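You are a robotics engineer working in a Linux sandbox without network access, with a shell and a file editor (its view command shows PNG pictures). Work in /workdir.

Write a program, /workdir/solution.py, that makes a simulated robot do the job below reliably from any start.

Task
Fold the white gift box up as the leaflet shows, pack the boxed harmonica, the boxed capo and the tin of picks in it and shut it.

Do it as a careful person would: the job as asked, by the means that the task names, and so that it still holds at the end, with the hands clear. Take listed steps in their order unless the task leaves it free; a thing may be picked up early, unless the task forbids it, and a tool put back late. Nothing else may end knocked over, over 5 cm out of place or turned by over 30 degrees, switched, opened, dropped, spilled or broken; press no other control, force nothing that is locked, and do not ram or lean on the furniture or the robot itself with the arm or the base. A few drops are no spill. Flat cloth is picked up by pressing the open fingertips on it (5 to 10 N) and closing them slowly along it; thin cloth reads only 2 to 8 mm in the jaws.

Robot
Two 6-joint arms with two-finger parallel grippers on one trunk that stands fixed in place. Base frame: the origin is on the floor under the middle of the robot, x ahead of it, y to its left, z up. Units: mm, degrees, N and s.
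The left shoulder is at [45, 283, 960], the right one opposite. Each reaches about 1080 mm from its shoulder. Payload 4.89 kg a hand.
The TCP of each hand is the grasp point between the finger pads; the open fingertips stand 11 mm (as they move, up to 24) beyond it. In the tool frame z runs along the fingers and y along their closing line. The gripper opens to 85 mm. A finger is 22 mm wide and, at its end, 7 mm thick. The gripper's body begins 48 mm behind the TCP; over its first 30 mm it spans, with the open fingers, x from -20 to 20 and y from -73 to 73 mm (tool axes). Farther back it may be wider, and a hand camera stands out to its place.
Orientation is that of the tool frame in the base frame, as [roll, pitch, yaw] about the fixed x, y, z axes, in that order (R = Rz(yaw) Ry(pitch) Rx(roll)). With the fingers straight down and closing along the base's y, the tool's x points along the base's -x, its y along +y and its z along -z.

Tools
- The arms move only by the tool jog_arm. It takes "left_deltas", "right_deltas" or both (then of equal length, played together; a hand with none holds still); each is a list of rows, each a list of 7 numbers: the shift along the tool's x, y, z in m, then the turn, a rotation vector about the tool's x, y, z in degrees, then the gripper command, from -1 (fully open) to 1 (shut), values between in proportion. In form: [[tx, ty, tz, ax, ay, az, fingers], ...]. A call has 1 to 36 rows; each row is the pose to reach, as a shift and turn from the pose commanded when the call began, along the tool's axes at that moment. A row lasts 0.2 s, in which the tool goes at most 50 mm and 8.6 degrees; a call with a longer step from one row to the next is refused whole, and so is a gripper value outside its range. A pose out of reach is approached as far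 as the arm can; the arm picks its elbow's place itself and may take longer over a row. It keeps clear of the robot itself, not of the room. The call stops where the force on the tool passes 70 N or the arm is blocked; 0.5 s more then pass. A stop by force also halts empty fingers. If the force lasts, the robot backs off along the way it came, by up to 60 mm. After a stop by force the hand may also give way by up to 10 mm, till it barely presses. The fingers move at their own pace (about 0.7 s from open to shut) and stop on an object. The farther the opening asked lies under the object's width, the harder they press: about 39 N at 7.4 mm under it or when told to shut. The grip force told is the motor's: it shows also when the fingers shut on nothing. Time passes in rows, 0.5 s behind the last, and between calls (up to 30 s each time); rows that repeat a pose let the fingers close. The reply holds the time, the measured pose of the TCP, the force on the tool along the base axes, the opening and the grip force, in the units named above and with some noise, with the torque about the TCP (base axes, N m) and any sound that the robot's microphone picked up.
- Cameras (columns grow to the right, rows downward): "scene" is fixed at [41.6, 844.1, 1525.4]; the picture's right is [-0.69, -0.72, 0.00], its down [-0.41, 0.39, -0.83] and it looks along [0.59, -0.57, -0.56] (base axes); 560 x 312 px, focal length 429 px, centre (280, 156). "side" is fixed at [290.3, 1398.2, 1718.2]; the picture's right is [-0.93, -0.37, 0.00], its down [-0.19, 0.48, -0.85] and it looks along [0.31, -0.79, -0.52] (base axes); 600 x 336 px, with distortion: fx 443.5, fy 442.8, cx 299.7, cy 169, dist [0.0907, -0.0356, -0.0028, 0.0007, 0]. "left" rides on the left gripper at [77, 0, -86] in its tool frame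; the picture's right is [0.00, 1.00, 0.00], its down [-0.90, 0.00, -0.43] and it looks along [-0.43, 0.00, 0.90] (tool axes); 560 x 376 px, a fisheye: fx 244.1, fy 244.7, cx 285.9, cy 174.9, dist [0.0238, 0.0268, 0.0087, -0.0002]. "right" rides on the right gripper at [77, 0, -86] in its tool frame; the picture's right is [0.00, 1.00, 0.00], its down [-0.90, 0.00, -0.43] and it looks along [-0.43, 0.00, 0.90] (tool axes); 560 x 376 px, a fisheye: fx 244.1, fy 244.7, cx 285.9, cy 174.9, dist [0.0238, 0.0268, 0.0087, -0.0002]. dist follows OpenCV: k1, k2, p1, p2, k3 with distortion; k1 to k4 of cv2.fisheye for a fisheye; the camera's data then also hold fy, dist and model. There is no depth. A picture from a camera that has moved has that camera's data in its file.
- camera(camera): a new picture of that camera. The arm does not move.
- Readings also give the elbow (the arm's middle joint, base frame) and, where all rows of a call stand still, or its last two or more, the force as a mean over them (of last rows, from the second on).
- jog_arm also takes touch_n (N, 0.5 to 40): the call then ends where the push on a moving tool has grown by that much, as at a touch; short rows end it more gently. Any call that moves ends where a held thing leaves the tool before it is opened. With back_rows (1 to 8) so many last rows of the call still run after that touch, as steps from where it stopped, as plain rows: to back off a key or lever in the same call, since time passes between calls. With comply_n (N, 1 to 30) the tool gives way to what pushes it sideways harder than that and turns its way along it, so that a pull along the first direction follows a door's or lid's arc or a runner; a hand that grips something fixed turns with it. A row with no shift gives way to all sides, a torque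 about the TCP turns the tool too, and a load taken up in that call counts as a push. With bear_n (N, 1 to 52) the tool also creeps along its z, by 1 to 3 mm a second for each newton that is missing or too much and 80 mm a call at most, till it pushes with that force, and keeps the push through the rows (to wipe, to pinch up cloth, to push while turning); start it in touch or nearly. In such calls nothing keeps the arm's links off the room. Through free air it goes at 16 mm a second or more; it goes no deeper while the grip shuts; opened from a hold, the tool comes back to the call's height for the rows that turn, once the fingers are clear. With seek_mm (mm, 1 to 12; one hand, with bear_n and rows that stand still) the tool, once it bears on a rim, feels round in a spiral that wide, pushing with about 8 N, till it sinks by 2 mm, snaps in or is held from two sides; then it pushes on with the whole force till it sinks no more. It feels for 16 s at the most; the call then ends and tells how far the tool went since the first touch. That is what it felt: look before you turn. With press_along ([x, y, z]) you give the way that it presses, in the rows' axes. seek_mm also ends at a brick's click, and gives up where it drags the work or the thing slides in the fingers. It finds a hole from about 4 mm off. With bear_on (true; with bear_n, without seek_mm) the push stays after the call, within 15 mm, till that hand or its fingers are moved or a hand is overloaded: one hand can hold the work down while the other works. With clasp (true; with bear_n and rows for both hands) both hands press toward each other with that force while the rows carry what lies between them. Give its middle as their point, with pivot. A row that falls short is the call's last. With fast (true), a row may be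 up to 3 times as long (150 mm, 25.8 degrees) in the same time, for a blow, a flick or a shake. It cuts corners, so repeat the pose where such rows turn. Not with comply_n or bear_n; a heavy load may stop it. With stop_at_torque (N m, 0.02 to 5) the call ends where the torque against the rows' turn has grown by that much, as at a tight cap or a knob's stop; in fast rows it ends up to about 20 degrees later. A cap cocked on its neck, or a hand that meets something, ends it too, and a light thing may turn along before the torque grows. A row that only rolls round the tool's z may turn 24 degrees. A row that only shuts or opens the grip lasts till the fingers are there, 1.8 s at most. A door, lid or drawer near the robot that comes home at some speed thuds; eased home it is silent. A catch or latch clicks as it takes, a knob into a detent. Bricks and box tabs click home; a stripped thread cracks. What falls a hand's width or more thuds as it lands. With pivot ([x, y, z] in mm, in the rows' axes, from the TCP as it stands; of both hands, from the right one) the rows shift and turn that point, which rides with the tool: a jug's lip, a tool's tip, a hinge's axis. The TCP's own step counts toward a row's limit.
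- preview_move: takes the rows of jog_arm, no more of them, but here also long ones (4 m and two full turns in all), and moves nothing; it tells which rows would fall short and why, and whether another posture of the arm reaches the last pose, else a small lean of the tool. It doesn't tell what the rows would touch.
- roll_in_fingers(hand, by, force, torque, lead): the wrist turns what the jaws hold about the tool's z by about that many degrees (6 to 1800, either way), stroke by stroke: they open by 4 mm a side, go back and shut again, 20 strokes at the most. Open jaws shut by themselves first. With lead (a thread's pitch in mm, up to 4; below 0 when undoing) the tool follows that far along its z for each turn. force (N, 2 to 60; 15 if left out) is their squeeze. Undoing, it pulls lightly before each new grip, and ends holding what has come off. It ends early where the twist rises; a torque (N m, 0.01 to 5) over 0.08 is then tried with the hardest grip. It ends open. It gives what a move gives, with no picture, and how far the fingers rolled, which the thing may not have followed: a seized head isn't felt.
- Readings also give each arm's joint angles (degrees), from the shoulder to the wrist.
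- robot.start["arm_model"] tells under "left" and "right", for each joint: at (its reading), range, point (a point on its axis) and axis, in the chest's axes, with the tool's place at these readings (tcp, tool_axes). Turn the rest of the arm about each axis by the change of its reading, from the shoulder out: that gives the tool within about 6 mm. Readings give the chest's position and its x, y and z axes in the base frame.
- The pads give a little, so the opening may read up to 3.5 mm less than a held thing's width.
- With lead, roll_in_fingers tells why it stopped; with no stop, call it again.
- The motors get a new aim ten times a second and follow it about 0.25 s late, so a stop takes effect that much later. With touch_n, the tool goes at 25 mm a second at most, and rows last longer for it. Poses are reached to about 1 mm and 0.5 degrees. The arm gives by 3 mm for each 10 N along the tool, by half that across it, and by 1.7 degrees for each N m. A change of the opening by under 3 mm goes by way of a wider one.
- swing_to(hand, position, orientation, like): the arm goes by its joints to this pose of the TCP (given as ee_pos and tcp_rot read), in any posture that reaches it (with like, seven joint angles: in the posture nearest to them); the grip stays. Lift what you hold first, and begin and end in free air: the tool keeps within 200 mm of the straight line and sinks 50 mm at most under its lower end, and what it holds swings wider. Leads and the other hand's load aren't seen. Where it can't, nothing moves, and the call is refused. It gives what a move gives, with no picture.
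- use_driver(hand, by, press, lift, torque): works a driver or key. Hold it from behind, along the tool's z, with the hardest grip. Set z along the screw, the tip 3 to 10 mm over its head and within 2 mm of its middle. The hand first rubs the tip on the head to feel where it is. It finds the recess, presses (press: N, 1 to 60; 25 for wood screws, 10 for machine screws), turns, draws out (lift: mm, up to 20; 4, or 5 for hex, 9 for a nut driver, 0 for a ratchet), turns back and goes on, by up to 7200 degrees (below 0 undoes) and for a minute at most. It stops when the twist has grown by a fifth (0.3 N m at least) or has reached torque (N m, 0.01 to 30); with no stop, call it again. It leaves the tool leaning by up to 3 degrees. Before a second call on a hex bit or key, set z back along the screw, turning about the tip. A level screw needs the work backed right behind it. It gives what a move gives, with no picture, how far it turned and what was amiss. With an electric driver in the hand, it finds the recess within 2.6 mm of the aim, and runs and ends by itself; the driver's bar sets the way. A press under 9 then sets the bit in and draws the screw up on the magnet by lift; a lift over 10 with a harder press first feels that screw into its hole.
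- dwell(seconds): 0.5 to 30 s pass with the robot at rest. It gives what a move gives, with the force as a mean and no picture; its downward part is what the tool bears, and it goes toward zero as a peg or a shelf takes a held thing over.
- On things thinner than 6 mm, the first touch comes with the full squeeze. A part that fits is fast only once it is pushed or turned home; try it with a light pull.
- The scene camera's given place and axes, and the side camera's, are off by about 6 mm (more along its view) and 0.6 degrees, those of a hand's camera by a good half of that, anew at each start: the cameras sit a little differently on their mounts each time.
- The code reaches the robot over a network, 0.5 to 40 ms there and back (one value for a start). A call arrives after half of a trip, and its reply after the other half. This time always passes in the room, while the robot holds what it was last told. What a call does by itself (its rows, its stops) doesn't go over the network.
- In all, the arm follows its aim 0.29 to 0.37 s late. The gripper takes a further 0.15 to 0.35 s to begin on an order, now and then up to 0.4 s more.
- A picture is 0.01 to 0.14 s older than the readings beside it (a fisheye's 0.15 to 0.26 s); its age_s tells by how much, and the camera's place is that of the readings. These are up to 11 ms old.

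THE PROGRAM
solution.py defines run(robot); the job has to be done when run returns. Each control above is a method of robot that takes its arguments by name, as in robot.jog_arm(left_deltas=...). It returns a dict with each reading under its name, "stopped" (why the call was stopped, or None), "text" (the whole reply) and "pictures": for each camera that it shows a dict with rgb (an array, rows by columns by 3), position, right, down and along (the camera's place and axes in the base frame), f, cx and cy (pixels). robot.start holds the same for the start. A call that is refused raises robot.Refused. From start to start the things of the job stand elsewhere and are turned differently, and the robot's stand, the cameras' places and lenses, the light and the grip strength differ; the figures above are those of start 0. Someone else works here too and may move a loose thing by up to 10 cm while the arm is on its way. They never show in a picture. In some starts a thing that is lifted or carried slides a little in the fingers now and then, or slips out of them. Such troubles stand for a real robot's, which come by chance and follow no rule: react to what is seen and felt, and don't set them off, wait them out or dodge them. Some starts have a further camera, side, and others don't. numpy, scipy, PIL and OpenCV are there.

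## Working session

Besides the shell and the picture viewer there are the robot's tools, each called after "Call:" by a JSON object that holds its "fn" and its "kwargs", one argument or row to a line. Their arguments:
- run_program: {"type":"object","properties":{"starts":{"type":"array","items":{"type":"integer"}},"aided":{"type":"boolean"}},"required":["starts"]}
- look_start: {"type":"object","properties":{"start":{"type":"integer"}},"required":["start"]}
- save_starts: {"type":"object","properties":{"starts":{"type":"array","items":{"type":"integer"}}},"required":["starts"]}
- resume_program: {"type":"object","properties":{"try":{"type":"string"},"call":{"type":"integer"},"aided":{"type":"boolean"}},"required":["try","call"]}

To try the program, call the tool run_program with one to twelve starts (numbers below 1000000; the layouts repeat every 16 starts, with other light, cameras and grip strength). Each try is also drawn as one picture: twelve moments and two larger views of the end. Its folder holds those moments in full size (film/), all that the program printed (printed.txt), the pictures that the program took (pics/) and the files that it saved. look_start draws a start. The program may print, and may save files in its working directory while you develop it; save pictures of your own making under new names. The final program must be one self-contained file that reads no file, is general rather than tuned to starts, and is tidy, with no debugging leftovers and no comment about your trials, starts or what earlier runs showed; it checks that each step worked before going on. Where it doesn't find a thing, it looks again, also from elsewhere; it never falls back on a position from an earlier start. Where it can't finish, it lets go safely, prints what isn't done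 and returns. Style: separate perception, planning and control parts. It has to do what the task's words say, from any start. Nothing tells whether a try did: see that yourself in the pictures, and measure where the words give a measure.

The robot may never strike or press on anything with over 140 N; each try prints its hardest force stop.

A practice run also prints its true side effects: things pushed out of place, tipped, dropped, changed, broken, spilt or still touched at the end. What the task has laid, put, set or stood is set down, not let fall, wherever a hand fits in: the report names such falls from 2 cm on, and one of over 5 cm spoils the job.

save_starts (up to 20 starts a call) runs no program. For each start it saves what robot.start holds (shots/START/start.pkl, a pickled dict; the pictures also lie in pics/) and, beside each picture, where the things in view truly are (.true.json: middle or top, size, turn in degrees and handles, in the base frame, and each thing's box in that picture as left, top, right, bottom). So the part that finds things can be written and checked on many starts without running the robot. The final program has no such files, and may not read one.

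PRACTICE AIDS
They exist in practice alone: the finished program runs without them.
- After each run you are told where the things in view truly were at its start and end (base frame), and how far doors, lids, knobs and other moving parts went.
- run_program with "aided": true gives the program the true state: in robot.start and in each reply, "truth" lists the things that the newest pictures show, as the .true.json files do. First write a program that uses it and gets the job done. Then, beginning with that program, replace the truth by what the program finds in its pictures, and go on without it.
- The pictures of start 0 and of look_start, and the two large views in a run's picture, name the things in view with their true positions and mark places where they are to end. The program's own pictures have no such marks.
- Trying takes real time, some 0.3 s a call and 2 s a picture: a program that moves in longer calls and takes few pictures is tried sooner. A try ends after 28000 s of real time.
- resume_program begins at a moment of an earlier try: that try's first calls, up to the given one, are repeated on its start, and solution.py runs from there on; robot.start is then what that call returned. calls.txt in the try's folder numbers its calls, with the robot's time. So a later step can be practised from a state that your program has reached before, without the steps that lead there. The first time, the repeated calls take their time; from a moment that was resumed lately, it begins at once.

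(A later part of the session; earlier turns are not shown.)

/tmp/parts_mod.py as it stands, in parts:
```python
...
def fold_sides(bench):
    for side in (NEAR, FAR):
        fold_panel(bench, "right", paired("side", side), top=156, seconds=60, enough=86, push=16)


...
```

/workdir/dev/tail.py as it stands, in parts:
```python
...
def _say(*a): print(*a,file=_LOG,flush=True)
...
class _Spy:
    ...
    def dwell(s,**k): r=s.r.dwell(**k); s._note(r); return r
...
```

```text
truly, at the start (base frame, mm): white gift box middle [799.0, -13.0, 741.0], turned 12.0 degrees; boxed harmonica middle [806.0, 431.0, 750.0], turned -96.0 degrees; white gift box inside top [799.0, -11.0, 743.0], turned 12.0 degrees; boxed capo middle [717.0, -306.0, 749.0], turned -84.0 degrees; tin of picks middle [668.0, 430.0, 748.0], turned -38.0 degrees; white gift box lid flap middle [732.0, 305.0, 741.0], turned to -0.0 degrees (shut 90.0, open 0.0); white gift box left front ear middle [716.0, -145.0, 741.0], turned to -0.0 degrees (shut 90.0, open 0.0); white gift box left side middle [693.0, -35.0, 741.0], turned to -0.0 degrees (shut 90.0, open 0.0); white gift box left lid wing middle [657.0, 187.0, 741.0], turned to 0.0 degrees (shut 90.0, open 0.0); white gift box lid middle [754.0, 204.0, 741.0], turned to 0.0 degrees (shut 90.0, open 0.0); white gift box right lid wing middle [848.0, 227.0, 741.0], turned to 0.0 degrees (shut 90.0, open 0.0); white gift box left back ear middle [670.0, 75.0, 741.0], turned to 0.0 degrees (shut 90.0, open 0.0); white gift box front wall middle [822.0, -124.0, 741.0], turned to -0.0 degrees (shut 90.0, open 0.0); white gift box wall top middle [828.0, -153.0, 741.0], turned to -0.0 degrees (shut 90.0, open 0.0); white gift box inner wall middle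 [834.0, -182.0, 741.0], turned to -0.0 degrees (shut 90.0, open 0.0); white gift box back wall middle [776.0, 98.0, 741.0], turned to -0.0 degrees (shut 90.0, open 0.0)
truly, at the end (base frame, mm): white gift box middle [726.0, -77.0, 741.0], turned -1.0 degrees; boxed harmonica middle [699.0, -77.0, 753.0], turned 179.0 degrees; white gift box inside top [726.0, -76.0, 743.0], turned -1.0 degrees; boxed capo middle [753.0, -105.0, 752.0], turned -1.0 degrees; tin of picks middle [745.0, -33.0, 751.0], turned -1.0 degrees; white gift box wall top middle [725.0, -161.0, 795.0], turned to 78.7 degrees (shut 90.0, open 0.0); white gift box front wall middle [725.0, -164.0, 768.0], turned to 89.6 degrees (shut 90.0, open 0.0); white gift box inner wall middle [725.0, -157.0, 770.0], turned to 100.4 degrees (shut 90.0, open 0.0); white gift box left front ear middle [672.0, -160.0, 768.0], turned to 89.6 degrees (shut 90.0, open 0.0); white gift box lid flap middle [725.0, -153.0, 766.0], turned to 86.5 degrees (shut 90.0, open 0.0); white gift box right front ear middle [777.0, -161.0, 768.0], turned to 89.6 degrees (shut 90.0, open 0.0); white gift box lid middle [726.0, -71.0, 791.0], turned to 93.5 degrees (shut 90.0, open 0.0); white gift box left lid wing middle [650.0, -73.0, 770.0], turned to 94.1 degrees (shut 90.0, open 0.0); white gift box left side middle [644.0, -76.0, 768.0], turned to 89.6 degrees (shut 90.0, open 0.0); white gift box right lid wing middle [801.0, -75.0, 771.0], turned to 94.7 degrees (shut 90.0, open 0.0); white gift box right side middle [807.0, -78.0, 768.0], turned to 89.6 degrees (shut 90.0, open 0.0)
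truly, parts that move: white gift box lid flap turns from 90 (shut) to 0 (open) degrees: -0 at the start, -0 to 134.7 on the way, 86.5 at the end; white gift box left front ear turns from 90 (shut) to 0 (open) degrees: -0 at the start, -35.5 to 156.1 on the way, 89.6 at the end; white gift box left side turns from 90 (shut) to 0 (open) degrees: -0 at the start, -0 to 148.4 on the way, 89.6 at the end; white gift box left lid wing turns from 90 (shut) to 0 (open) degrees: 0 at the start, 0 to 165.7 on the way, 94.1 at the end; white gift box lid turns from 90 (shut) to 0 (open) degrees: 0 at the start, -0.6 to 93.5 on the way, 93.5 at the end; white gift box right lid wing turns from 90 (shut) to 0 (open) degrees: 0 at the start, 0 to 166.9 on the way, 94.7 at the end; white gift box left back ear turns from 90 (shut) to 0 (open) degrees: 0 at the start, -35.4 to 156.6 on the way, 89.5 at the end; white gift box front wall turns from 90 (shut) to 0 (open) degrees: -0 at the start, -0.1 to 90.5 on the way, 89.6 at the end
OK 0:27s 1:90s 2:258s 3:292s 4:353s 5:400s 6:495s 7:539s 8:627s 9:731s

start 1011: the program ran to its end; ended at 755 s after 309 calls; force stops 0; side effects: none; picture: runs/070_start1011/film.png
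truly, at the start (base frame, mm): white gift box middle [755.0, -102.0, 741.0], turned 2.0 degrees; boxed harmonica middle [786.0, 318.0, 750.0], turned -90.0 degrees; white gift box inside top [755.0, -100.0, 743.0], turned 2.0 degrees; boxed capo middle [643.0, -340.0, 749.0], turned 12.0 degrees; tin of picks middle [680.0, 300.0, 748.0], turned 13.0 degrees; white gift box left lid wing middle [651.0, 120.0, 741.0], turned to 0.0 degrees (shut 90.0, open 0.0); white gift box lid flap middle [746.0, 223.0, 741.0], turned to -0.0 degrees (shut 90.0, open 0.0); white gift box lid middle [749.0, 119.0, 741.0], turned to 0.0 degrees (shut 90.0, open 0.0); white gift box left back ear middle [644.0, 8.0, 741.0], turned to 0.0 degrees (shut 90.0, open 0.0); white gift box inner wall middle [760.0, -274.0, 741.0], turned to -0.0 degrees (shut 90.0, open 0.0); white gift box left front ear middle [650.0, -217.0, 741.0], turned to -0.0 degrees (shut 90.0, open 0.0); white gift box wall top middle [759.0, -245.0, 741.0], turned to -0.0 degrees (shut 90.0, open 0.0); white gift box front wall middle [758.0, -215.0, 741.0], turned to -0.0 degrees (shut 90.0, open 0.0); white gift box back wall middle [752.0, 11.0, 741.0], turned to -0.0 degrees (shut 90.0, open 0.0); white gift box right lid wing middle [846.0, 125.0, 741.0], turned to 0.0 degrees (shut 90.0, open 0.0); white gift box left side middle [647.0, -105.0, 741.0], turned to -0.0 degrees (shut 90.0, open 0.0)
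truly, at the end (base frame, mm): white gift box middle [674.0, -81.0, 741.0], turned -1.0 degrees; boxed harmonica middle [646.0, -80.0, 753.0], turned 178.0 degrees; white gift box inside top [674.0, -79.0, 743.0], turned -1.0 degrees; boxed capo middle [699.0, -108.0, 752.0], turned -1.0 degrees; tin of picks middle [693.0, -32.0, 751.0], turned -91.0 degrees; white gift box wall top middle [673.0, -164.0, 795.0], turned to 78.3 degrees (shut 90.0, open 0.0); white gift box front wall middle [673.0, -167.0, 768.0], turned to 89.6 degrees (shut 90.0, open 0.0); white gift box inner wall middle [673.0, -160.0, 770.0], turned to 100.8 degrees (shut 90.0, open 0.0); white gift box left front ear middle [620.0, -163.0, 768.0], turned to 89.6 degrees (shut 90.0, open 0.0); white gift box right front ear middle [725.0, -165.0, 768.0], turned to 89.6 degrees (shut 90.0, open 0.0); white gift box lid flap middle [673.0, -156.0, 766.0], turned to 87.1 degrees (shut 90.0, open 0.0); white gift box lid middle [674.0, -75.0, 791.0], turned to 93.0 degrees (shut 90.0, open 0.0); white gift box left lid wing middle [599.0, -77.0, 771.0], turned to 95.8 degrees (shut 90.0, open 0.0); white gift box right lid wing middle [750.0, -79.0, 770.0], turned to 93.2 degrees (shut 90.0, open 0.0); white gift box left side middle [592.0, -80.0, 768.0], turned to 89.5 degrees (shut 90.0, open 0.0); white gift box right side middle [755.0, -82.0, 768.0], turned to 89.5 degrees (shut 90.0, open 0.0)
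truly, parts that move: white gift box left lid wing turns from 90 (shut) to 0 (open) degrees: 0 at the start, 0 to 168.5 on the way, 95.8 at the end; white gift box lid flap turns from 90 (shut) to 0 (open) degrees: -0 at the start, -0 to 136.3 on the way, 87.1 at the end; white gift box lid turns from 90 (shut) to 0 (open) degrees: 0 at the start, -0.6 to 93 on the way, 93 at the end; white gift box left back ear turns from 90 (shut) to 0 (open) degrees: 0 at the start, -36.3 to 156.9 on the way, 89.6 at the end; white gift box inner wall turns from 90 (shut) to 0 (open) degrees: -0 at the start, -0 to 121.2 on the way, 100.8 at the end; white gift box left front ear turns from 90 (shut) to 0 (open) degrees: -0 at the start, -36.3 to 156.3 on the way, 89.6 at the end; white gift box wall top turns from 90 (shut) to 0 (open) degrees: -0 at the start, -0 to 80.6 on the way, 78.3 at the end; white gift box front wall turns from 90 (shut) to 0 (open) degrees: -0 at the start, -0.1 to 90.6 on the way, 89.6 at the end
OK 0:26s 1:104s 2:272s 3:305s 4:369s 5:416s 6:511s 7:553s 8:644s 9:751s

start 1090: the program ran to its end; ended at 720 s after 295 calls; force stops 0; side effects: none; picture: runs/070_start1090/film.png
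truly, at the start (base frame, mm): white gift box middle [757.0, -132.0, 741.0], turned 5.0 degrees; boxed harmonica middle [740.0, 423.0, 750.0], turned -166.0 degrees; white gift box inside top [756.0, -130.0, 743.0], turned 5.0 degrees; boxed capo middle [777.0, -374.0, 749.0], turned 135.0 degrees; tin of picks middle [921.0, 388.0, 748.0], turned 145.0 degrees; white gift box left front ear middle [659.0, -254.0, 741.0], turned to -0.0 degrees (shut 90.0, open 0.0); white gift box lid flap middle [727.0, 192.0, 741.0], turned to -0.0 degrees (shut 90.0, open 0.0); white gift box inner wall middle [773.0, -304.0, 741.0], turned to -0.0 degrees (shut 90.0, open 0.0); white gift box wall top middle [770.0, -274.0, 741.0], turned to -0.0 degrees (shut 90.0, open 0.0); white gift box front wall middle [767.0, -245.0, 741.0], turned to -0.0 degrees (shut 90.0, open 0.0); white gift box left side middle [649.0, -142.0, 741.0], turned to 0.0 degrees (shut 90.0, open 0.0); white gift box left lid wing middle [639.0, 83.0, 741.0], turned to 0.0 degrees (shut 90.0, open 0.0); white gift box lid middle [736.0, 89.0, 741.0], turned to 0.0 degrees (shut 90.0, open 0.0); white gift box right front ear middle [875.0, -234.0, 741.0], turned to -0.0 degrees (shut 90.0, open 0.0); white gift box left back ear middle [639.0, -30.0, 741.0], turned to 0.0 degrees (shut 90.0, open 0.0); white gift box right lid wing middle [833.0, 101.0, 741.0], turned to 0.0 degrees (shut 90.0, open 0.0)
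truly, at the end (base frame, mm): white gift box middle [725.0, -81.0, 741.0], turned 0.0 degrees; boxed harmonica middle [697.0, -81.0, 753.0], turned 179.0 degrees; white gift box inside top [725.0, -80.0, 743.0], turned 0.0 degrees; boxed capo middle [750.0, -109.0, 752.0], turned 180.0 degrees; tin of picks middle [743.0, -34.0, 751.0], turned 180.0 degrees; white gift box wall top middle [725.0, -165.0, 795.0], turned to 79.4 degrees (shut 90.0, open 0.0); white gift box front wall middle [725.0, -168.0, 768.0], turned to 89.6 degrees (shut 90.0, open 0.0); white gift box inner wall middle [725.0, -161.0, 770.0], turned to 99.7 degrees (shut 90.0, open 0.0); white gift box left front ear middle [672.0, -165.0, 768.0], turned to 89.6 degrees (shut 90.0, open 0.0); white gift box lid flap middle [725.0, -156.0, 766.0], turned to 85.6 degrees (shut 90.0, open 0.0); white gift box right front ear middle [777.0, -165.0, 768.0], turned to 89.6 degrees (shut 90.0, open 0.0); white gift box lid middle [725.0, -74.0, 791.0], turned to 94.3 degrees (shut 90.0, open 0.0); white gift box left lid wing middle [649.0, -77.0, 771.0], turned to 94.6 degrees (shut 90.0, open 0.0); white gift box left side middle [643.0, -81.0, 768.0], turned to 89.6 degrees (shut 90.0, open 0.0); white gift box right lid wing middle [800.0, -77.0, 771.0], turned to 94.9 degrees (shut 90.0, open 0.0); white gift box right side middle [806.0, -81.0, 768.0], turned to 89.6 degrees (shut 90.0, open 0.0)
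truly, parts that move: white gift box left front ear turns from 90 (shut) to 0 (open) degrees: -0 at the start, -38.7 to 156.6 on the way, 89.6 at the end; white gift box lid flap turns from 90 (shut) to 0 (open) degrees: -0 at the start, -0 to 136.6 on the way, 85.6 at the end; white gift box inner wall turns from 90 (shut) to 0 (open) degrees: -0 at the start, -0 to 123.7 on the way, 99.7 at the end; white gift box wall top turns from 90 (shut) to 0 (open) degrees: -0 at the start, -0 to 81.4 on the way, 79.4 at the end; white gift box front wall turns from 90 (shut) to 0 (open) degrees: -0 at the start, -0.1 to 90.5 on the way, 89.6 at the end; white gift box left side turns from 90 (shut) to 0 (open) degrees: 0 at the start, 0 to 149.2 on the way, 89.6 at the end; white gift box left lid wing turns from 90 (shut) to 0 (open) degrees: 0 at the start, 0 to 166.7 on the way, 94.6 at the end; white gift box lid turns from 90 (shut) to 0 (open) degrees: 0 at the start, -0.6 to 94.3 on the way, 94.3 at the end
OK 0:24s 1:81s 2:248s 3:281s 4:345s 5:392s 6:486s 7:529s 8:612s 9:716s

start 1056: the program ran to its end; ended at 844 s after 307 calls; force stops 0; side effects: none; picture: runs/070_start1056/film.png
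truly, at the start (base frame, mm): white gift box middle [833.0, -120.0, 741.0], turned 37.0 degrees; boxed harmonica middle [766.0, 389.0, 750.0], turned 127.0 degrees; white gift box inside top [832.0, -118.0, 743.0], turned 37.0 degrees; boxed capo middle [803.0, -343.0, 749.0], turned -118.0 degrees; tin of picks middle [919.0, 384.0, 748.0], turned 149.0 degrees; white gift box left back ear middle [679.0, -95.0, 741.0], turned to 0.0 degrees (shut 90.0, open 0.0); white gift box lid flap middle [637.0, 139.0, 741.0], turned to -0.0 degrees (shut 90.0, open 0.0); white gift box left lid wing middle [620.0, 1.0, 741.0], turned to 0.0 degrees (shut 90.0, open 0.0); white gift box left side middle [747.0, -185.0, 741.0], turned to -0.0 degrees (shut 90.0, open 0.0); white gift box right lid wing middle [775.0, 119.0, 741.0], turned to 0.0 degrees (shut 90.0, open 0.0); white gift box lid middle [700.0, 57.0, 741.0], turned to -0.0 degrees (shut 90.0, open 0.0); white gift box back wall middle [765.0, -29.0, 741.0], turned to -0.0 degrees (shut 90.0, open 0.0); white gift box left front ear middle [815.0, -274.0, 741.0], turned to -0.0 degrees (shut 90.0, open 0.0); white gift box right back ear middle [851.0, 35.0, 741.0], turned to 0.0 degrees (shut 90.0, open 0.0); white gift box front wall middle [902.0, -210.0, 741.0], turned to -0.0 degrees (shut 90.0, open 0.0)
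truly, at the end (base frame, mm): white gift box middle [776.0, -77.0, 741.0], turned -1.0 degrees; boxed harmonica middle [748.0, -79.0, 753.0], turned -3.0 degrees; white gift box inside top [776.0, -76.0, 743.0], turned -1.0 degrees; boxed capo middle [800.0, -106.0, 752.0], turned -1.0 degrees; tin of picks middle [796.0, -32.0, 751.0], turned 178.0 degrees; white gift box wall top middle [774.0, -161.0, 795.0], turned to 78.4 degrees (shut 90.0, open 0.0); white gift box left front ear middle [722.0, -160.0, 768.0], turned to 89.6 degrees (shut 90.0, open 0.0); white gift box front wall middle [774.0, -164.0, 768.0], turned to 89.6 degrees (shut 90.0, open 0.0); white gift box inner wall middle [774.0, -157.0, 770.0], turned to 100.7 degrees (shut 90.0, open 0.0); white gift box lid flap middle [774.0, -154.0, 766.0], turned to 88.2 degrees (shut 90.0, open 0.0); white gift box right front ear middle [826.0, -162.0, 768.0], turned to 89.6 degrees (shut 90.0, open 0.0); white gift box lid middle [776.0, -73.0, 791.0], turned to 92.1 degrees (shut 90.0, open 0.0); white gift box left lid wing middle [701.0, -73.0, 771.0], turned to 94.9 degrees (shut 90.0, open 0.0); white gift box left side middle [694.0, -75.0, 768.0], turned to 89.5 degrees (shut 90.0, open 0.0); white gift box right lid wing middle [852.0, -77.0, 770.0], turned to 92.1 degrees (shut 90.0, open 0.0); white gift box right side middle [858.0, -79.0, 768.0], turned to 89.5 degrees (shut 90.0, open 0.0)
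truly, parts that move: white gift box left back ear turns from 90 (shut) to 0 (open) degrees: 0 at the start, -35.2 to 156.3 on the way, 89.8 at the end; white gift box lid flap turns from 90 (shut) to 0 (open) degrees: -0 at the start, -0 to 137.6 on the way, 88.2 at the end; white gift box left lid wing turns from 90 (shut) to 0 (open) degrees: 0 at the start, -0.3 to 167.2 on the way, 94.9 at the end; white gift box left side turns from 90 (shut) to 0 (open) degrees: -0 at the start, -0 to 148.4 on the way, 89.5 at the end; white gift box right lid wing turns from 90 (shut) to 0 (open) degrees: 0 at the start, 0 to 162.6 on the way, 92.1 at the end; white gift box lid turns from 90 (shut) to 0 (open) degrees: -0 at the start, -0.6 to 92.1 on the way, 92.1 at the end; white gift box back wall turns from 90 (shut) to 0 (open) degrees: -0 at the start, -0.2 to 90.5 on the way, 90.2 at the end; white gift box left front ear turns from 90 (shut) to 0 (open) degrees: -0 at the start, -35.2 to 158.1 on the way, 89.6 at the end
OK 0:28s 1:95s 2:340s 3:374s 4:439s 5:486s 6:583s 7:647s 8:738s 9:841s
```

```bash
cd /workdir; tail -32 runs/070_start1038/log.txt | cut -c1-220; python3 dev/sum.py 070 150
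```

```text
  #29 52.4 l [ -1.8 205.3 176.5] F[-0.5  0.   0.6] w85 | r [  1.2 -58.7 179.7] F[ 0.5  0.4 -0.6] w85
RISE #31 (713.3 -79.2 0.7) err(0.3 -0.2 -0.3) 494/0.88 
  #32 56.3 l [-136.5  234.5   23.6] F[0.3 0.4 0. ] w0 | r [-150.5  -58.2   24.5] F[ 0.4 -0.3 -0.1] w0
  #33 57.8 l [-138.7  236.7   -8.4] F[0.5 0.1 0.5] w0 | r [-150.1  -53.9   -9.7] F[0.1 0.3 0.1] w0
  #34 60.5 l [-126.9  239.1   -8.4] F[ 1.   0.1 -0.5] w0 | r [-140.1  -51.1   -7.5] F[-0.4  0.1  0.1] w0
  #35 63.8 l [ -0.8 204.9 182.2] F[-0.1  0.4 -0.1] w85 | r [  1.5 -55.4 180. ] F[ 0.  -0.1  0.2] w84
RISE #37 (719.6 -78.3 0.3) err(0.6 -0.3 -0.7) 482/0.82 
  #38 66.0 r [  -0.9 -160.2  158.1] F[ 0.1 -0.4  0.1] w84
  #39 68.7 l [-1.  32.2 23.9] F[-0.5  0.4  0. ] w0
  #40 70.8 l [ 0.6 27.6  8.9] F[-0.1  0.   1.3] w0 stopped in row 6 (left hand): TOUCH
  #41 74.9 l [ 0.9 27.9  8.1] F[-10.3   3.8  39. ] w0
  #42 77.7 r [ -0.8 -61.8 157.9] F[0.  0.3 0.1] w84
LOOK #43 (719.8 -79.6 0.4) err(0.8 -1.6 -0.6) 216/0.94 
== 2 the sides
  #44 82.0 r [-144.5   -1.3  -10. ] F[-0.4  0.2 -0.5] w0 stopped in row 17 (left hand): the force on the tool passed its limit at 70 N (the readings are from after the
Traceback (most recent call last):
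  File "solution.py", line 1808, in run
    _say('== %d %s'%(i,name)); step(B); done.append('%d:%.0fs'%(i,S.t))
                               ~~~~^^^
  File "solution.py", line 1287, in fold_sides
    fold_panel(bench, "right", paired("side", side), top=156, seconds=60, enough=86, push=16)
    ~~~~~~~~~~^^^^^^^^^^^^^^^^^^^^^^^^^^^^^^^^^^^^^^^^^^^^^^^^^^^^^^^^^^^^^^^^^^^^^^^^^^^^^^^
  File "solution.py", line 1274, in fold_panel
    bench.travel(hand, tip + 14 * out, axes, 0)
    ~~~~~~~~~~~~^^^^^^^^^^^^^^^^^^^^^^^^^^^^^^^
  File "solution.py", line 1043, in travel
    raise Unfinished(f"the {hand} hand met something on its way")
<run_path>.Unfinished: the right hand met something on its way

  #45 83.3 l [ 1.6 28.4 52.3] F[ 0.2 -0.1  1. ] w0
  #46 86.4 l [  2.1 339.4 282. ] F[ 1.  -1.1  0.8] w0
  #47 89.4 r [-145.6 -180.7  278.8] F[-0.5  0.9 -0.8] w0
070_start1003 OK 738s looks 0:1 1:4 2:2 3:2 4:1 5:2 6:3 7:1 8:4 9:2
      6:#158 fw=90/0; 7:#208 f=74/65; 8:#212 f=74/65
070_start1004 OK 742s looks 0:1 1:4 2:2 3:2 4:1 5:2 6:3 7:1 8:4 9:2
      6:#173 fw=90/0; 7:#222 f=74/65
070_start1008 OK 748s looks 0:1 1:4 2:2 3:2 4:1 5:2 6:3 7:1 8:4 9:2
      6:#159 fw=90/0; 7:#209 f=74/64; 8:#213 f=73/64
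070_start1011 OK 754s looks 0:1 1:4 2:2 3:2 4:1 5:2 6:3 7:1 8:4 9:2
      6:#169 fw=90/0; 7:#219 f=73/64; 8:#223 f=73/64; 8:#239 f=73/64; 8:#258 f=73/64
070_start1017 OK 743s looks 0:1 1:4 2:2 3:2 4:1 5:2 6:3 7:1 8:4 9:2
      6:#149 fw=90/0; 7:#199 f=73/63; 8:#203 f=72/63; 8:#219 f=72/63; 8:#236 f=72/63; 8:#251 f=72/63
070_start1038 FAILED after 0:27s 1:78s | Unfinished('the right hand met something on its way') looks 0:1 1:4 2:0
      2:#44  stopped in row 17 (left hand): the force on the tool passed its limit
070_start1043 OK 788s looks 0:1 1:5 2:2 3:2 4:1 5:2 6:3 7:1 8:4 9:2
      6:#182 fw=90/0
070_start1048 OK 735s looks 0:1 1:4 2:2 3:2 4:1 5:2 6:3 7:1 8:4 9:2
      6:#157 fw=90/0
070_start1056 OK 844s looks 0:1 1:4 2:3 3:2 4:1 5:2 6:3 7:2 8:4 9:2
      6:#165 fw=90/0
070_start1057 OK 742s looks 0:1 1:4 2:2 3:2 4:1 5:2 6:3 7:1 8:4 9:2
      6:#157 fw=90/0
070_start1090 OK 720s looks 0:1 1:4 2:2 3:2 4:1 5:2 6:3 7:1 8:4 9:2
      6:#157 fw=90/0; 7:#207 f=74/65; 8:#211 f=74/65
070_start1091 OK 761s looks 0:1 1:4 2:2 3:2 4:1 5:2 6:3 7:1 8:4 9:2
      6:#170 fw=90/0; 7:#220 f=73/64; 8:#224 f=73/64
```

View /workdir/runs/070_start1038/film.png

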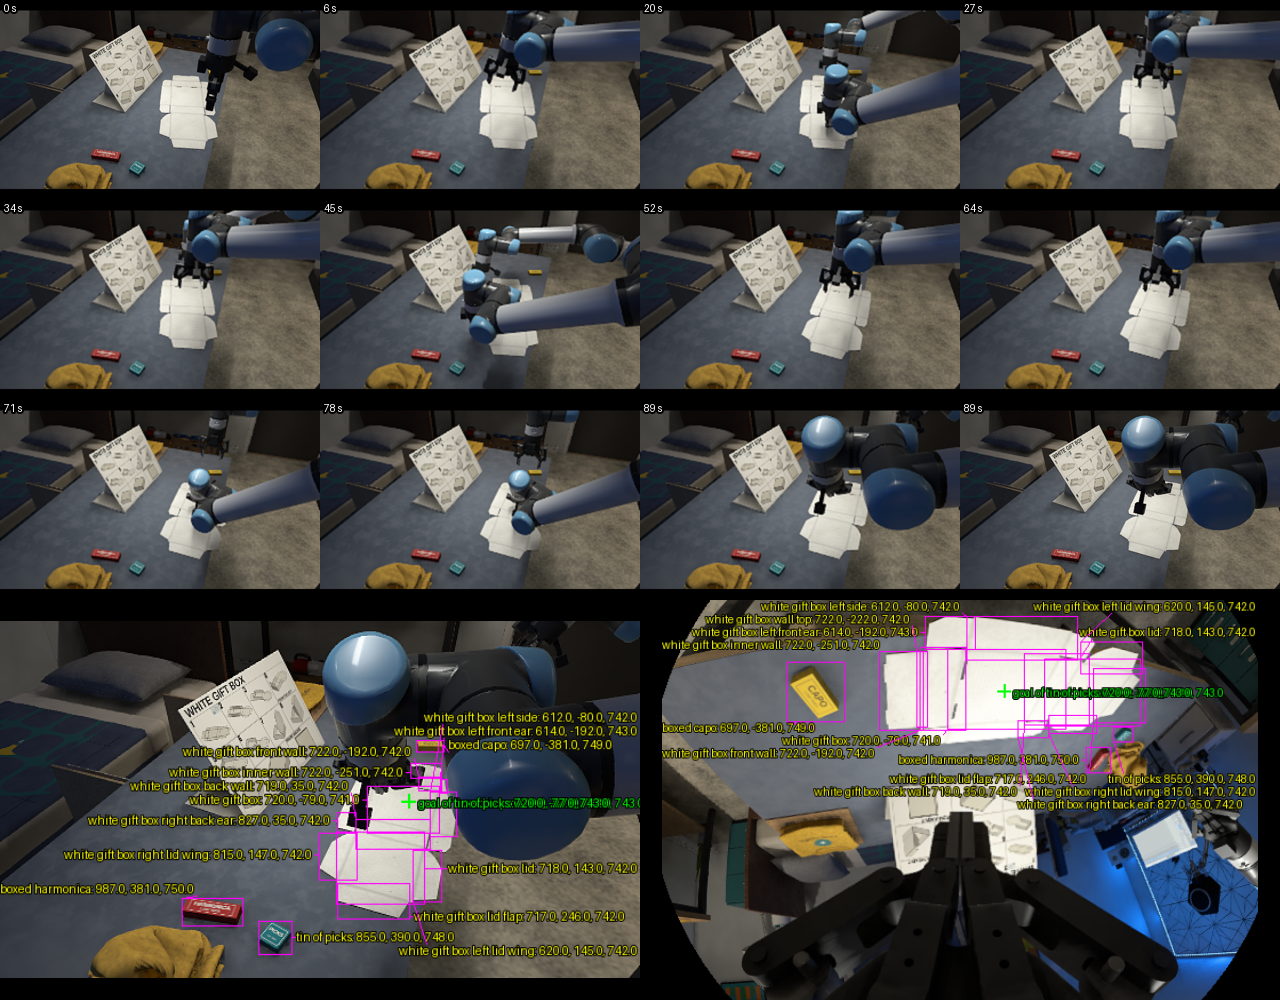

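```bash
cd /workdir && grep -n "#44" runs/070_start1038/log.txt | cut -c1-600; grep -h -A3 "== 1 " runs/070_start1038/log.txt | head -3 | cut -c1-150; for s in 1003 1048 1090 1057; do grep -B5 -A3 "== 2" runs/070_start$s/log.txt | cut -c1-130; done; cat > dev/x2.py <<'EOF'
def _exp(bench):
    S=bench.hands.robot; jog=S.jog_arm
    def loud(**k):
        r=jog(**k); _say('TEXT',r['text'][:1500].split('truth')[0]); return r
    S.jog_arm=loud
    _say('start',{k:v for k,v in S.r.start.items() if 'force' in k or 'elbow' in k or 'joint' in k})
    fold_sides(bench)
STEPS=(*STEPS[:2],('x',_exp))
EOF
X=x2.py dev/b 070_start1038 2 2
```

```text
35:  #44 82.0 r [-144.5   -1.3  -10. ] F[-0.4  0.2 -0.5] w0 stopped in row 17 (left hand): the force on the tool passed its limit at 70 N (the readings are from after the
== 1 placing the blank
  #20 32.2 r [  -0.6 -206.9   21.9] F[ 0.2  0.9 -0.6] w0
  #21 33.7 r [  -2.2 -208.2   -0.3] F[-1.7  0.3  4.3] w0
  #48 75.5 l [ 0.8 30.1 31. ] F[ 0.5 -0.6 -0.3] w0
  #49 77.5 l [ 0.2 31.4  8.6] F[-0.4  0.5  1.6] w0 stopped in row 7 (left hand): TOUCH
  #50 81.6 l [ 0.4 31.7  8.2] F[-11.6   2.5  39.1] w0
  #51 84.4 r [ -0.3 -61.2 159.6] F[0.2 0.3 0.1] w85
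LOOK #52 (719.4 -77.9 -1.1) err(0.4 0.1 -0.1) 220/0.96 
== 2 the sides
  #53 88.6 r [-148.1   -1.1  -16.3] F[-1.3 -0.  -0.4] w0
  #54 93.7 r [-56.3   0.7  25. ] F[-12.    0.2  12. ] w0
  #57 157.2 r [-110.1   -0.8   31.8] F[ 0.2 -0.3 -0.1] w0
  #50 80.7 l [-0.9 30.  28.7] F[ 0.1  0.7 -0.1] w0
  #51 82.8 l [ 0.6 29.5  8.9] F[-0.1  0.3  0. ] w0 stopped in row 7 (left hand): TOUCH
  #52 86.8 l [ 0.6 29.5  8.2] F[-11.    2.5  39.5] w0
  #53 89.5 r [  1.1 -60.7 158.9] F[ 0.1  0.3 -0.2] w85
LOOK #54 (717.8 -75.8 -0.5) err(-0.2 -0.8 -0.5) 225/0.96 
== 2 the sides
  #55 93.7 r [-149.2    0.4  -14. ] F[ 0.3  0.  -1.2] w0
  #56 98.7 r [-57.    0.2  24.7] F[-12.5  -0.7  11.8] w0
  #59 162.2 r [-110.4   -0.2   33.5] F[ 0.4 -0.4 -0.3] w0
  #48 72.2 l [-1.6 30.  29.3] F[1.  0.2 0.4] w0
  #49 74.2 l [-1.5 30.5  9. ] F[-0.8  0.4  1.5] w0 stopped in row 7 (left hand): TOUCH
  #50 78.2 l [-1.4 30.3  8.3] F[-10.2   5.1  39.8] w0
  #51 80.8 r [  1.7 -60.1 159.5] F[ 0.   0.3 -0.3] w85
LOOK #52 (716.7 -79.6 0.3) err(0.7 -0.6 0.3) 202/0.96 
== 2 the sides
  #53 85.0 r [-148.8   -0.7  -15.2] F[ 0.7 -0.  -0.6] w0
  #54 90.0 r [-57.4  -0.3  24.4] F[-14.   -1.7  12.3] w0
  #57 153.4 r [-111.2   -0.9   33.1] F[ 0.7 -0.6  0.3] w0
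  #48 79.3 l [ 0.2 29.7 29.7] F[-0.1  0.6 -0.5] w0
  #49 81.3 l [ 0.2 29.5  9.1] F[-0.3 -0.3  0.9] w0 stopped in row 7 (left hand): TOUCH
  #50 85.4 l [ 0.3 29.6  8.4] F[-11.    3.   38.7] w0
  #51 88.2 r [  1.5 -60.4 159.2] F[0.1 0.3 0. ] w85
LOOK #52 (815.5 -75.9 -0.9) err(0.5 -0.9 0.1) 209/0.92 
== 2 the sides
  #53 92.4 r [-149.1    0.1  -14.5] F[-0.4 -0.4  0. ] w0
  #54 97.5 r [-56.9   0.4  24.7] F[-12.   -2.1  12.2] w0
  #57 161.1 r [-111.1   -0.3   33.4] F[-0.6 -0.3  1.1] w0
resume /workdir/runs/070_start1038 step 2 call 43
```

Call:
{"fn": "resume_program", "kwargs": {
  "try": "070_start1038",
  "call": 43,
  "aided": true
}}

```text
start 1038: the program ran to its end; ended at 257 s after 30 calls; force stops 0; side effects: none; picture: runs/071_start1038/film.png
truly, at the start (base frame, mm): white gift box middle [800.0, -102.0, 741.0], turned 16.0 degrees; boxed harmonica middle [987.0, 381.0, 750.0], turned 101.0 degrees; white gift box inside top [799.0, -100.0, 743.0], turned 16.0 degrees; boxed capo middle [697.0, -381.0, 749.0], turned -71.0 degrees; tin of picks middle [855.0, 390.0, 748.0], turned 78.0 degrees; white gift box lid flap middle [711.0, 210.0, 741.0], turned to -0.0 degrees (shut 90.0, open 0.0); white gift box lid middle [739.0, 111.0, 741.0], turned to 0.0 degrees (shut 90.0, open 0.0); white gift box left lid wing middle [645.0, 88.0, 741.0], turned to 0.0 degrees (shut 90.0, open 0.0); white gift box left front ear middle [727.0, -240.0, 741.0], turned to -0.0 degrees (shut 90.0, open 0.0); white gift box right lid wing middle [832.0, 141.0, 741.0], turned to 0.0 degrees (shut 90.0, open 0.0); white gift box left side middle [696.0, -132.0, 741.0], turned to -0.0 degrees (shut 90.0, open 0.0); white gift box back wall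 middle [769.0, 7.0, 741.0], turned to -0.0 degrees (shut 90.0, open 0.0); white gift box left back ear middle [665.0, -23.0, 741.0], turned to 0.0 degrees (shut 90.0, open 0.0); white gift box front wall middle [831.0, -211.0, 741.0], turned to -0.0 degrees (shut 90.0, open 0.0); white gift box wall top middle [839.0, -240.0, 741.0], turned to -0.0 degrees (shut 90.0, open 0.0); white gift box inner wall middle [847.0, -268.0, 741.0], turned to -0.0 degrees (shut 90.0, open 0.0)
truly, at the end (base frame, mm): white gift box middle [720.0, -79.0, 741.0], turned 0.0 degrees; boxed harmonica middle [987.0, 381.0, 750.0], turned 101.0 degrees; white gift box inside top [720.0, -77.0, 743.0], turned 0.0 degrees; boxed capo middle [697.0, -381.0, 749.0], turned -71.0 degrees; tin of picks middle [855.0, 390.0, 748.0], turned 78.0 degrees; white gift box left front ear middle [631.0, -191.0, 768.0], turned to -13.0 degrees (shut 90.0, open 0.0); white gift box right front ear middle [809.0, -191.0, 768.0], turned to -11.4 degrees (shut 90.0, open 0.0); white gift box inner wall middle [720.0, -251.0, 742.0], turned to -0.0 degrees (shut 90.0, open 0.0); white gift box lid flap middle [720.0, 246.0, 742.0], turned to 0.0 degrees (shut 90.0, open 0.0); white gift box wall top middle [720.0, -222.0, 742.0], turned to -0.0 degrees (shut 90.0, open 0.0); white gift box front wall middle [720.0, -192.0, 742.0], turned to 0.0 degrees (shut 90.0, open 0.0); white gift box lid middle [720.0, 143.0, 742.0], turned to -0.2 degrees (shut 90.0, open 0.0); white gift box left side middle [637.0, -79.0, 768.0], turned to 87.1 degrees (shut 90.0, open 0.0); white gift box right side middle [803.0, -79.0, 768.0], turned to 86.6 degrees (shut 90.0, open 0.0); white gift box right lid wing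 middle [817.0, 146.0, 742.0], turned to 0.0 degrees (shut 90.0, open 0.0); white gift box left lid wing middle [622.0, 146.0, 742.0], turned to 0.0 degrees (shut 90.0, open 0.0)
truly, parts that move: white gift box lid flap turns from 90 (shut) to 0 (open) degrees: -0 at the start, -0 to -0 on the way, 0 at the end; white gift box lid turns from 90 (shut) to 0 (open) degrees: 0 at the start, -0.4 to 0 on the way, -0.2 at the end; white gift box left lid wing turns from 90 (shut) to 0 (open) degrees: 0 at the start, 0 to 0 on the way, 0 at the end; white gift box left front ear turns from 90 (shut) to 0 (open) degrees: -0 at the start, -27.6 to 1.1 on the way, -13 at the end; white gift box right lid wing turns from 90 (shut) to 0 (open) degrees: 0 at the start, 0 to 0 on the way, 0 at the end; white gift box left side turns from 90 (shut) to 0 (open) degrees: -0 at the start, -0 to 146.1 on the way, 87.1 at the end; white gift box back wall turns from 90 (shut) to 0 (open) degrees: -0 at the start, -0 to 0.4 on the way, 0.2 at the end; white gift box left back ear turns from 90 (shut) to 0 (open) degrees: 0 at the start, -27.6 to 1.3 on the way, -13 at the end
OK 2:250s
```

```bash
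cd /workdir && head -60 runs/071_start1038/log.txt | cut -c1-420; echo; grep -h "#44" runs/070_start1038/log.txt
```

```text
== 2 x
start {'left_wrist_force': [-9.0, 4.3, 44.5], 'left_grip_force': 25.8, 'left_joint angles': [14.9, 52.8, 0.0, 81.5, 145.5, 55.6, -71.4], 'left_elbow': [386.3, 324.4, 1216.8], 'right_wrist_force': [-0.9, -0.5, -0.3], 'right_grip_force': 0.0, 'right_joint angles': [12.1, 34.6, 0.0, 77.3, 111.7, 89.8, -78.5], 'right_elbow': [293.8, -364.9, 1309.5]}
  #44 81.8 r [-143.5   -1.5  -15.8] F[ 0.   1.4 -0.3] w0
TEXT time_s: 81.8
left_ee_pos: [720.4, -36.6, 767.8]
left_tcp_rot: [179.4, 36.0, 90.0]
left_wrist_force: [-9.3, 3.9, 44.0]
left_still pressing with: 45
left_wrist_torque: [-0.15, 0.25, -0.03]
left_gripper_width: 0.1
left_grip_force: 26.0
left_joint angles: [14.9, 52.8, 0.0, 81.4, 145.5, 55.6, -71.3]
left_elbow: [386.3, 324.4, 1216.8]
right_ee_pos: [563.3, -90.3, 742.9]
right_tcp_rot: [160.1, 35.2, -179.9]
right_wrist_force: [0.0, 1.4, -0.3]
right_wrist_torque: [0.04, 0.03, 0.01]
right_gripper_width: 0.2
right_grip_force: 29.1
right_joint angles: [16.1, 46.0, 0.0, 127.7, 212.2, 79.7, 13.2]
right_elbow: [351.4, -329.8, 1255.3]
right joints allow a turn about the tool's z of: [160.0, -180.0]
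chest position: [-0.9, 0.2, 959.9]
chest axes: [[1.0, 0.0, 0.0012], [0.0, 1.0, -0.0001], [-0.0012, 0.0001, 1.0]]
  #45 86.9 r [-57.2   4.3  27.3] F[-7.9 -1.5 11.4] w0
TEXT time_s: 86.9
left_ee_pos: [720.8, -36.6, 767.7]
left_tcp_rot: [179.2, 36.0, 89.9]
left_wrist_force: [-7.3, 3.0, 43.3]
left_mean force: [-7.28, 3.19, 42.99]
left_still pressing with: 45
left_wrist_torque: [-0.15, 0.16, -0.06]
left_gripper_width: 0.1
left_grip_force: 25.9
left_joint angles: [14.9, 52.9, 0.0, 81.4, 145.7, 55.6, -71.3]
left_elbow: [384.5, 327.4, 1217.4]
right_ee_pos: [662.6, -83.9, 790.1]
right_tcp_rot: [159.9, 0.0, -179.6]
right_wrist_force: [-5.6, -0.7, 9.7]
right_mean force: [-7.86, -1.57, 11.42]
right_wrist_torque: [0.02, 0.03, 0.03]
right_gripper_width: 0.2
right_grip_force: 29.2
right_joint angles: [10.9, 39.0, 0.0, 96.7, 139.4, 70.2, 11.1]
right_elbow: [318.3, -365.5, 1291.5]
right joints allow a turn about the tool's z of: [160.0, -180.0]
chest position: [-1.2, 0.2, 959.9]
chest axes: [[1.0, 0.0, 0.0015], [0.0, 1.0, -0.0001], [-0.0015, 0.0001, 1.0]]
  #48 150.5 r [-112.1    3.    36.1] F[-1.5  0.3  0. ] w0
TEXT time_s: 150.5
left_ee_pos: [722.1, -36.8, 768.2]
left_tcp_rot: [178.9, 36.1, 89.8]
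left_wrist_force: [-3.6, 1.0, 44.4]
left_still pressing with: 45
left_wrist_torque: [-0.2, 0.07, 0.01]
left_gripper_width: 0.1
left_grip_force: 26.7
left_joint angles: [14.9, 52.9, 0.0, 81.3, 146.0, 55.6, -71.3]
left_elbow: [384.5, 327.4, 1217.4]
right_ee_pos: [601.2, -85.6, 798.0]

  #44 82.0 r [-144.5   -1.3  -10. ] F[-0.4  0.2 -0.5] w0 stopped in row 17 (left hand): the force on the tool passed its limit at 70 N (the readings are from after the
```

```bash
cd /workdir && cat > solution.py <<'EOF'
def run(robot):
    print(robot.start['text'].split('truth')[0][:1500])
    print(robot.start['stopped'], [k for k in robot.start if 'press' in k])
    r=robot.dwell(seconds=1); print({k:v for k,v in r.items() if k.startswith('left')})
EOF
sed -n 38,46p runs/070_start1038/calls.txt
```

```text
38 66.0 s jog_arm
39 68.7 s jog_arm
40 70.8 s jog_arm
41 74.9 s jog_arm
42 77.7 s jog_arm
43 77.7 s camera
44 82.0 s jog_arm
45 83.3 s jog_arm
46 86.4 s jog_arm
```

Call:
{"fn": "resume_program", "kwargs": {
  "try": "070_start1038",
  "call": 44,
  "aided": true
}}

```text
start 1038: the program ran to its end; ended at 84 s after 1 calls; force stops 1, the hardest at 70 N; side effects: fan box is still touched; picture: runs/072_start1038/film.png
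truly, at the start (base frame, mm): white gift box middle [800.0, -102.0, 741.0], turned 16.0 degrees; boxed harmonica middle [987.0, 381.0, 750.0], turned 101.0 degrees; white gift box inside top [799.0, -100.0, 743.0], turned 16.0 degrees; boxed capo middle [697.0, -381.0, 749.0], turned -71.0 degrees; tin of picks middle [855.0, 390.0, 748.0], turned 78.0 degrees; white gift box lid flap middle [711.0, 210.0, 741.0], turned to -0.0 degrees (shut 90.0, open 0.0); white gift box lid middle [739.0, 111.0, 741.0], turned to 0.0 degrees (shut 90.0, open 0.0); white gift box left lid wing middle [645.0, 88.0, 741.0], turned to 0.0 degrees (shut 90.0, open 0.0); white gift box left front ear middle [727.0, -240.0, 741.0], turned to -0.0 degrees (shut 90.0, open 0.0); white gift box right lid wing middle [832.0, 141.0, 741.0], turned to 0.0 degrees (shut 90.0, open 0.0); white gift box left side middle [696.0, -132.0, 741.0], turned to -0.0 degrees (shut 90.0, open 0.0); white gift box back wall middle [769.0, 7.0, 741.0], turned to -0.0 degrees (shut 90.0, open 0.0); white gift box left back ear middle [665.0, -23.0, 741.0], turned to 0.0 degrees (shut 90.0, open 0.0); white gift box front wall middle [831.0, -211.0, 741.0], turned to -0.0 degrees (shut 90.0, open 0.0); white gift box wall top middle [839.0, -240.0, 741.0], turned to -0.0 degrees (shut 90.0, open 0.0); white gift box inner wall middle [847.0, -268.0, 741.0], turned to -0.0 degrees (shut 90.0, open 0.0)
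truly, at the end (base frame, mm): white gift box middle [720.0, -79.0, 741.0], turned 1.0 degrees; boxed harmonica middle [987.0, 381.0, 750.0], turned 101.0 degrees; white gift box inside top [720.0, -77.0, 743.0], turned 1.0 degrees; boxed capo middle [697.0, -381.0, 749.0], turned -71.0 degrees; tin of picks middle [855.0, 390.0, 748.0], turned 78.0 degrees; white gift box left side middle [612.0, -80.0, 742.0], turned to 1.3 degrees (shut 90.0, open 0.0); white gift box back wall middle [719.0, 35.0, 741.0], turned to 0.0 degrees (shut 90.0, open 0.0); white gift box left front ear middle [614.0, -192.0, 743.0], turned to 1.0 degrees (shut 90.0, open 0.0); white gift box right side middle [829.0, -78.0, 742.0], turned to 0.5 degrees (shut 90.0, open 0.0); white gift box right back ear middle [827.0, 35.0, 742.0], turned to 0.2 degrees (shut 90.0, open 0.0); white gift box left back ear middle [611.0, 33.0, 743.0], turned to 1.3 degrees (shut 90.0, open 0.0); white gift box front wall middle [722.0, -192.0, 742.0], turned to 0.0 degrees (shut 90.0, open 0.0); white gift box lid middle [718.0, 143.0, 741.0], turned to -0.0 degrees (shut 90.0, open 0.0); white gift box wall top middle [722.0, -222.0, 742.0], turned to -0.0 degrees (shut 90.0, open 0.0); white gift box right front ear middle [830.0, -190.0, 742.0], turned to 0.0 degrees (shut 90.0, open 0.0); white gift box right lid wing middle [816.0, 147.0, 742.0], turned to 0.0 degrees (shut 90.0, open 0.0)
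truly, parts that move: white gift box lid flap turns from 90 (shut) to 0 (open) degrees: -0 at the start, -0 to -0 on the way, -0 at the end; white gift box lid turns from 90 (shut) to 0 (open) degrees: 0 at the start, -0.1 to 0 on the way, -0 at the end; white gift box left lid wing turns from 90 (shut) to 0 (open) degrees: 0 at the start, 0 to 0 on the way, 0 at the end; white gift box left front ear turns from 90 (shut) to 0 (open) degrees: -0 at the start, -0 to 1.1 on the way, 1 at the end; white gift box right lid wing turns from 90 (shut) to 0 (open) degrees: 0 at the start, 0 to 0 on the way, 0 at the end; white gift box left side turns from 90 (shut) to 0 (open) degrees: -0 at the start, -0 to 1.3 on the way, 1.3 at the end; white gift box back wall turns from 90 (shut) to 0 (open) degrees: -0 at the start, -0 to 0.1 on the way, 0 at the end; white gift box left back ear turns from 90 (shut) to 0 (open) degrees: 0 at the start, 0 to 1.3 on the way, 1.3 at the end
time_s: 82.0
left_ee_pos: [721.1, -36.3, 768.5]
left_tcp_rot: [179.4, 36.2, 90.1]
left_wrist_force: [-1.8, 0.5, 4.1]
left_wrist_torque: [0.05, 0.03, -0.04]
left_gripper_width: 0.3
left_grip_force: 26.2
left_joint angles: [14.9, 52.7, 0.0, 81.5, 145.6, 55.3, -71.4]
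left_elbow: [382.8, 327.2, 1217.2]
right_ee_pos: [562.2, -90.0, 748.6]
right_tcp_rot: [160.4, 35.2, -179.6]
right_wrist_force: [-0.6, 0.5, 0.0]
right_wrist_torque: [-0.02, 0.0, 0.03]
right_gripper_width: 0.0
right_grip_force: 28.6
right_joint angles: [16.2, 44.8, 0.0, 128.1, 211.4, 79.8, 13.0]
right_elbow: [345.0, -326.8, 1263.6]
right joints allow a turn about the tool's z of: [160.0, -180.0]
chest position: [-0.2, 0.0, 960.0]
chest axes: [[1.0, 0.0, 0.0003], [0.0, 1.0, -0.0001], [-0.0003, 0.0001, 1.0]]
stops so far: 1, the hardest at 70 N
stopped in row 17 (left hand): the force on the tool passed its limit at 70 N (the readings are from after the stop); the commanded pose is now the measured one
stopped in row 17 (left hand): the force on the tool passed its limit at 70 N (the readings are from after the stop); the commanded pose is now the measured one []
{'left_ee_pos': [721.5, -36.6, 768.6], 'left_tcp_rot': [179.3, 36.2, 90.0], 'left_wrist_force': [-0.4, 1.1, 3.2], 'left_mean force': [-1.09, 0.89, 3.4], 'left_wrist_torque': [0.03, 0.05, -0.03], 'left_gripper_width': 0.3, 'left_grip_force': 26.1, 'left_joint angles': [14.9, 52.7, 0.0, 81.5, 145.7, 55.4, -71.3], 'left_elbow': [385.6, 325.5, 1215.6]}
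```

```bash
cd /workdir && sed -n '/== 2/,/== 3/p' runs/070_start1056/log.txt | grep -v "^  #" | cut -c1-150; sed -n '/== 7/,/== 8/p' runs/070_start1056/log.txt | cut -c1-170; echo; sed -n '/== 7/,/== 8/p' runs/070_start1057/log.txt | cut -c1-170
```

```text
== 2 the sides
LOOK #60 (771.1 -76.5 -0.8) err(0.1 -0.5 0.2) 236/0.89 nbe=-17/-18 nfe=-18/-18 ns=91/89
LOOK #79 (769.4 -77.0 -1.5) err(-0.6 -1.0 -0.5) 273/0.83 fbe=-17/-11 ffe=-16/-11 fs=85/86 nbe=-17/-18 nfe=-18/-18 ns=92/88
LOOK #86 (769.6 -76.7 -1.6) err(-0.4 -0.7 -0.6) 267/0.81 fbe=-17/-13 ffe=-16/-13 fs=86/88 nbe=-17/-18 nfe=-18/-18 ns=92/88
== 3 the front ears
== 7 the back wall
  #200 584.4 r [  1.5 170.7  27.9] F[-0.2  0.8 -0.1] w0
  #201 587.4 r [ -0.6 -24.4  28.4] F[-0.2 -0.2  0.5] w0
  #202 589.5 r [ -0.2 -24.4   7.9] F[-0.3  0.6  0.4] w0 stopped in row 7 (right hand): TOUCH
  #203 593.5 r [ -0.  -24.3   7.3] F[-6.5 -0.9 23.1] w0
  #204 597.0 l [ -0.7 324.8  78.7] F[-0.1 -0.   0.6] w36
  #205 598.2 l [ -0.2 308.5  18.9] F[-0.1  0.5 -0.4] w36
  #206 600.0 l [  0.5 308.5  19.5] F[ 0.2  0.8 -0.2] w3
  #207 603.7 l [  0.3 188.6 207. ] F[-0.  -1.8 -3.7] w3
  #208 605.7 l [ -0.2 292.2  95.8] F[ 3.   0.6 -0.2] w3
  #209 607.7 l [ -0.7 292.   95.9] F[-0.1  0.3 -0. ] w36
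  #210 608.8 l [  1.  294.2 143.3] F[-0.3 -0.2  1.1] w36
  #211 612.8 l [ -0.1 356.7  37.4] F[ 1.  -0.5  0.2] w0
  #212 616.3 l [  0.9  89.5 182.2] F[ 0.5 -0.1  0.2] w0
  #213 619.1 l [ -1.9 356.   41.8] F[-0.3 -0.4  0.4] w0
  #214 625.5 l [  2.2 330.7 191.9] F[-0.2 -0.1 -0.2] w85
LOOK #215 (773.0 -75.2 -1.8) err(-2.0 -0.2 -0.8) 266/0.70 bw=21/24 f=73/65 fbe=88/87 ffe=90/90 fs=89/89 fw=95/90 iw=100/100 nbe=85/83 nfe=90/90 ns=89/89 nw=94/? wt=79/79
  #216 632.2 l [ -0.2 356.3  37.7] F[-0.5  0.3  0.3] w0
  #217 635.6 l [  0.5  90.  182.3] F[ 0.2 -0.   0.2] w0
  #218 639.3 l [ -0.8 356.8  40.6] F[0.6 0.1 0.2] w0
  #219 646.6 l [ -1.1 329.9 194.3] F[ 0.  -0.1 -0.1] w85
LOOK #220 (773.7 -74.5 -1.6) err(-1.3 0.5 -0.6) 279/0.75 bw=32/32 f=72/65 fbe=88/87 ffe=90/90 fs=89/89 fw=94/90 iw=100/100 nbe=86/83 nfe=90/90 ns=89/89 nw=95/? wt=79/79
== 8 packing

== 7 the back wall
  #192 499.8 r [  1.6 170.4  26.2] F[-0.3 -0.6 -0.7] w0
  #193 502.9 r [  0.8 -25.1  29.5] F[ 0.5 -1.   0.2] w0
  #194 505.0 r [  0.4 -24.4   8.1] F[ 0.6 -0.4  2. ] w0 stopped in row 7 (right hand): TOUCH
  #195 509.1 r [  0.5 -24.4   7.6] F[-6.7 -0.5 22.8] w0
  #196 513.4 l [ -0.8 323.9  79.3] F[-0.4 -1.3  0. ] w37
  #197 514.7 l [ -0.5 307.   20.1] F[ 1.1 -0.2  0.4] w37
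  #198 516.6 l [  0.1 307.4  19.9] F[ 0.2 -0.8  0. ] w2
  #199 520.2 l [ -0.8 189.3 206.1] F[ 1.1 -0.8 -2. ] w2
  #200 522.3 l [  0.3 290.7  94.9] F[ 1.8  0.6 -0.4] w2
  #201 524.0 l [ -0.4 290.2  94.5] F[ 0.8  0.4 -0.1] w36
  #202 525.0 l [ -1.6 293.9 146.4] F[ 1.3  1.1 -0.3] w36
  #203 529.1 l [ -2.  355.8  40.3] F[-0.1 -1.4 -0.4] w0
  #204 532.6 l [ -1.7  89.  183.2] F[0.4 0.4 0. ] w0
  #205 535.4 l [  0.4 355.7  40.6] F[-0.3 -0.8  0. ] w0
  #206 541.9 l [  0.5 329.  195.1] F[0.3 0.1 0.3] w85
LOOK #207 (824.6 -74.0 -0.6) err(0.6 1.0 0.4) 269/0.72 bw=28/29 f=74/66 fbe=87/85 ffe=90/90 fs=89/89 fw=94/90 iw=100/100 nbe=84/83 nfe=90/90 ns=89/89 nw=94/? wt=79/79
== 8 packing
```

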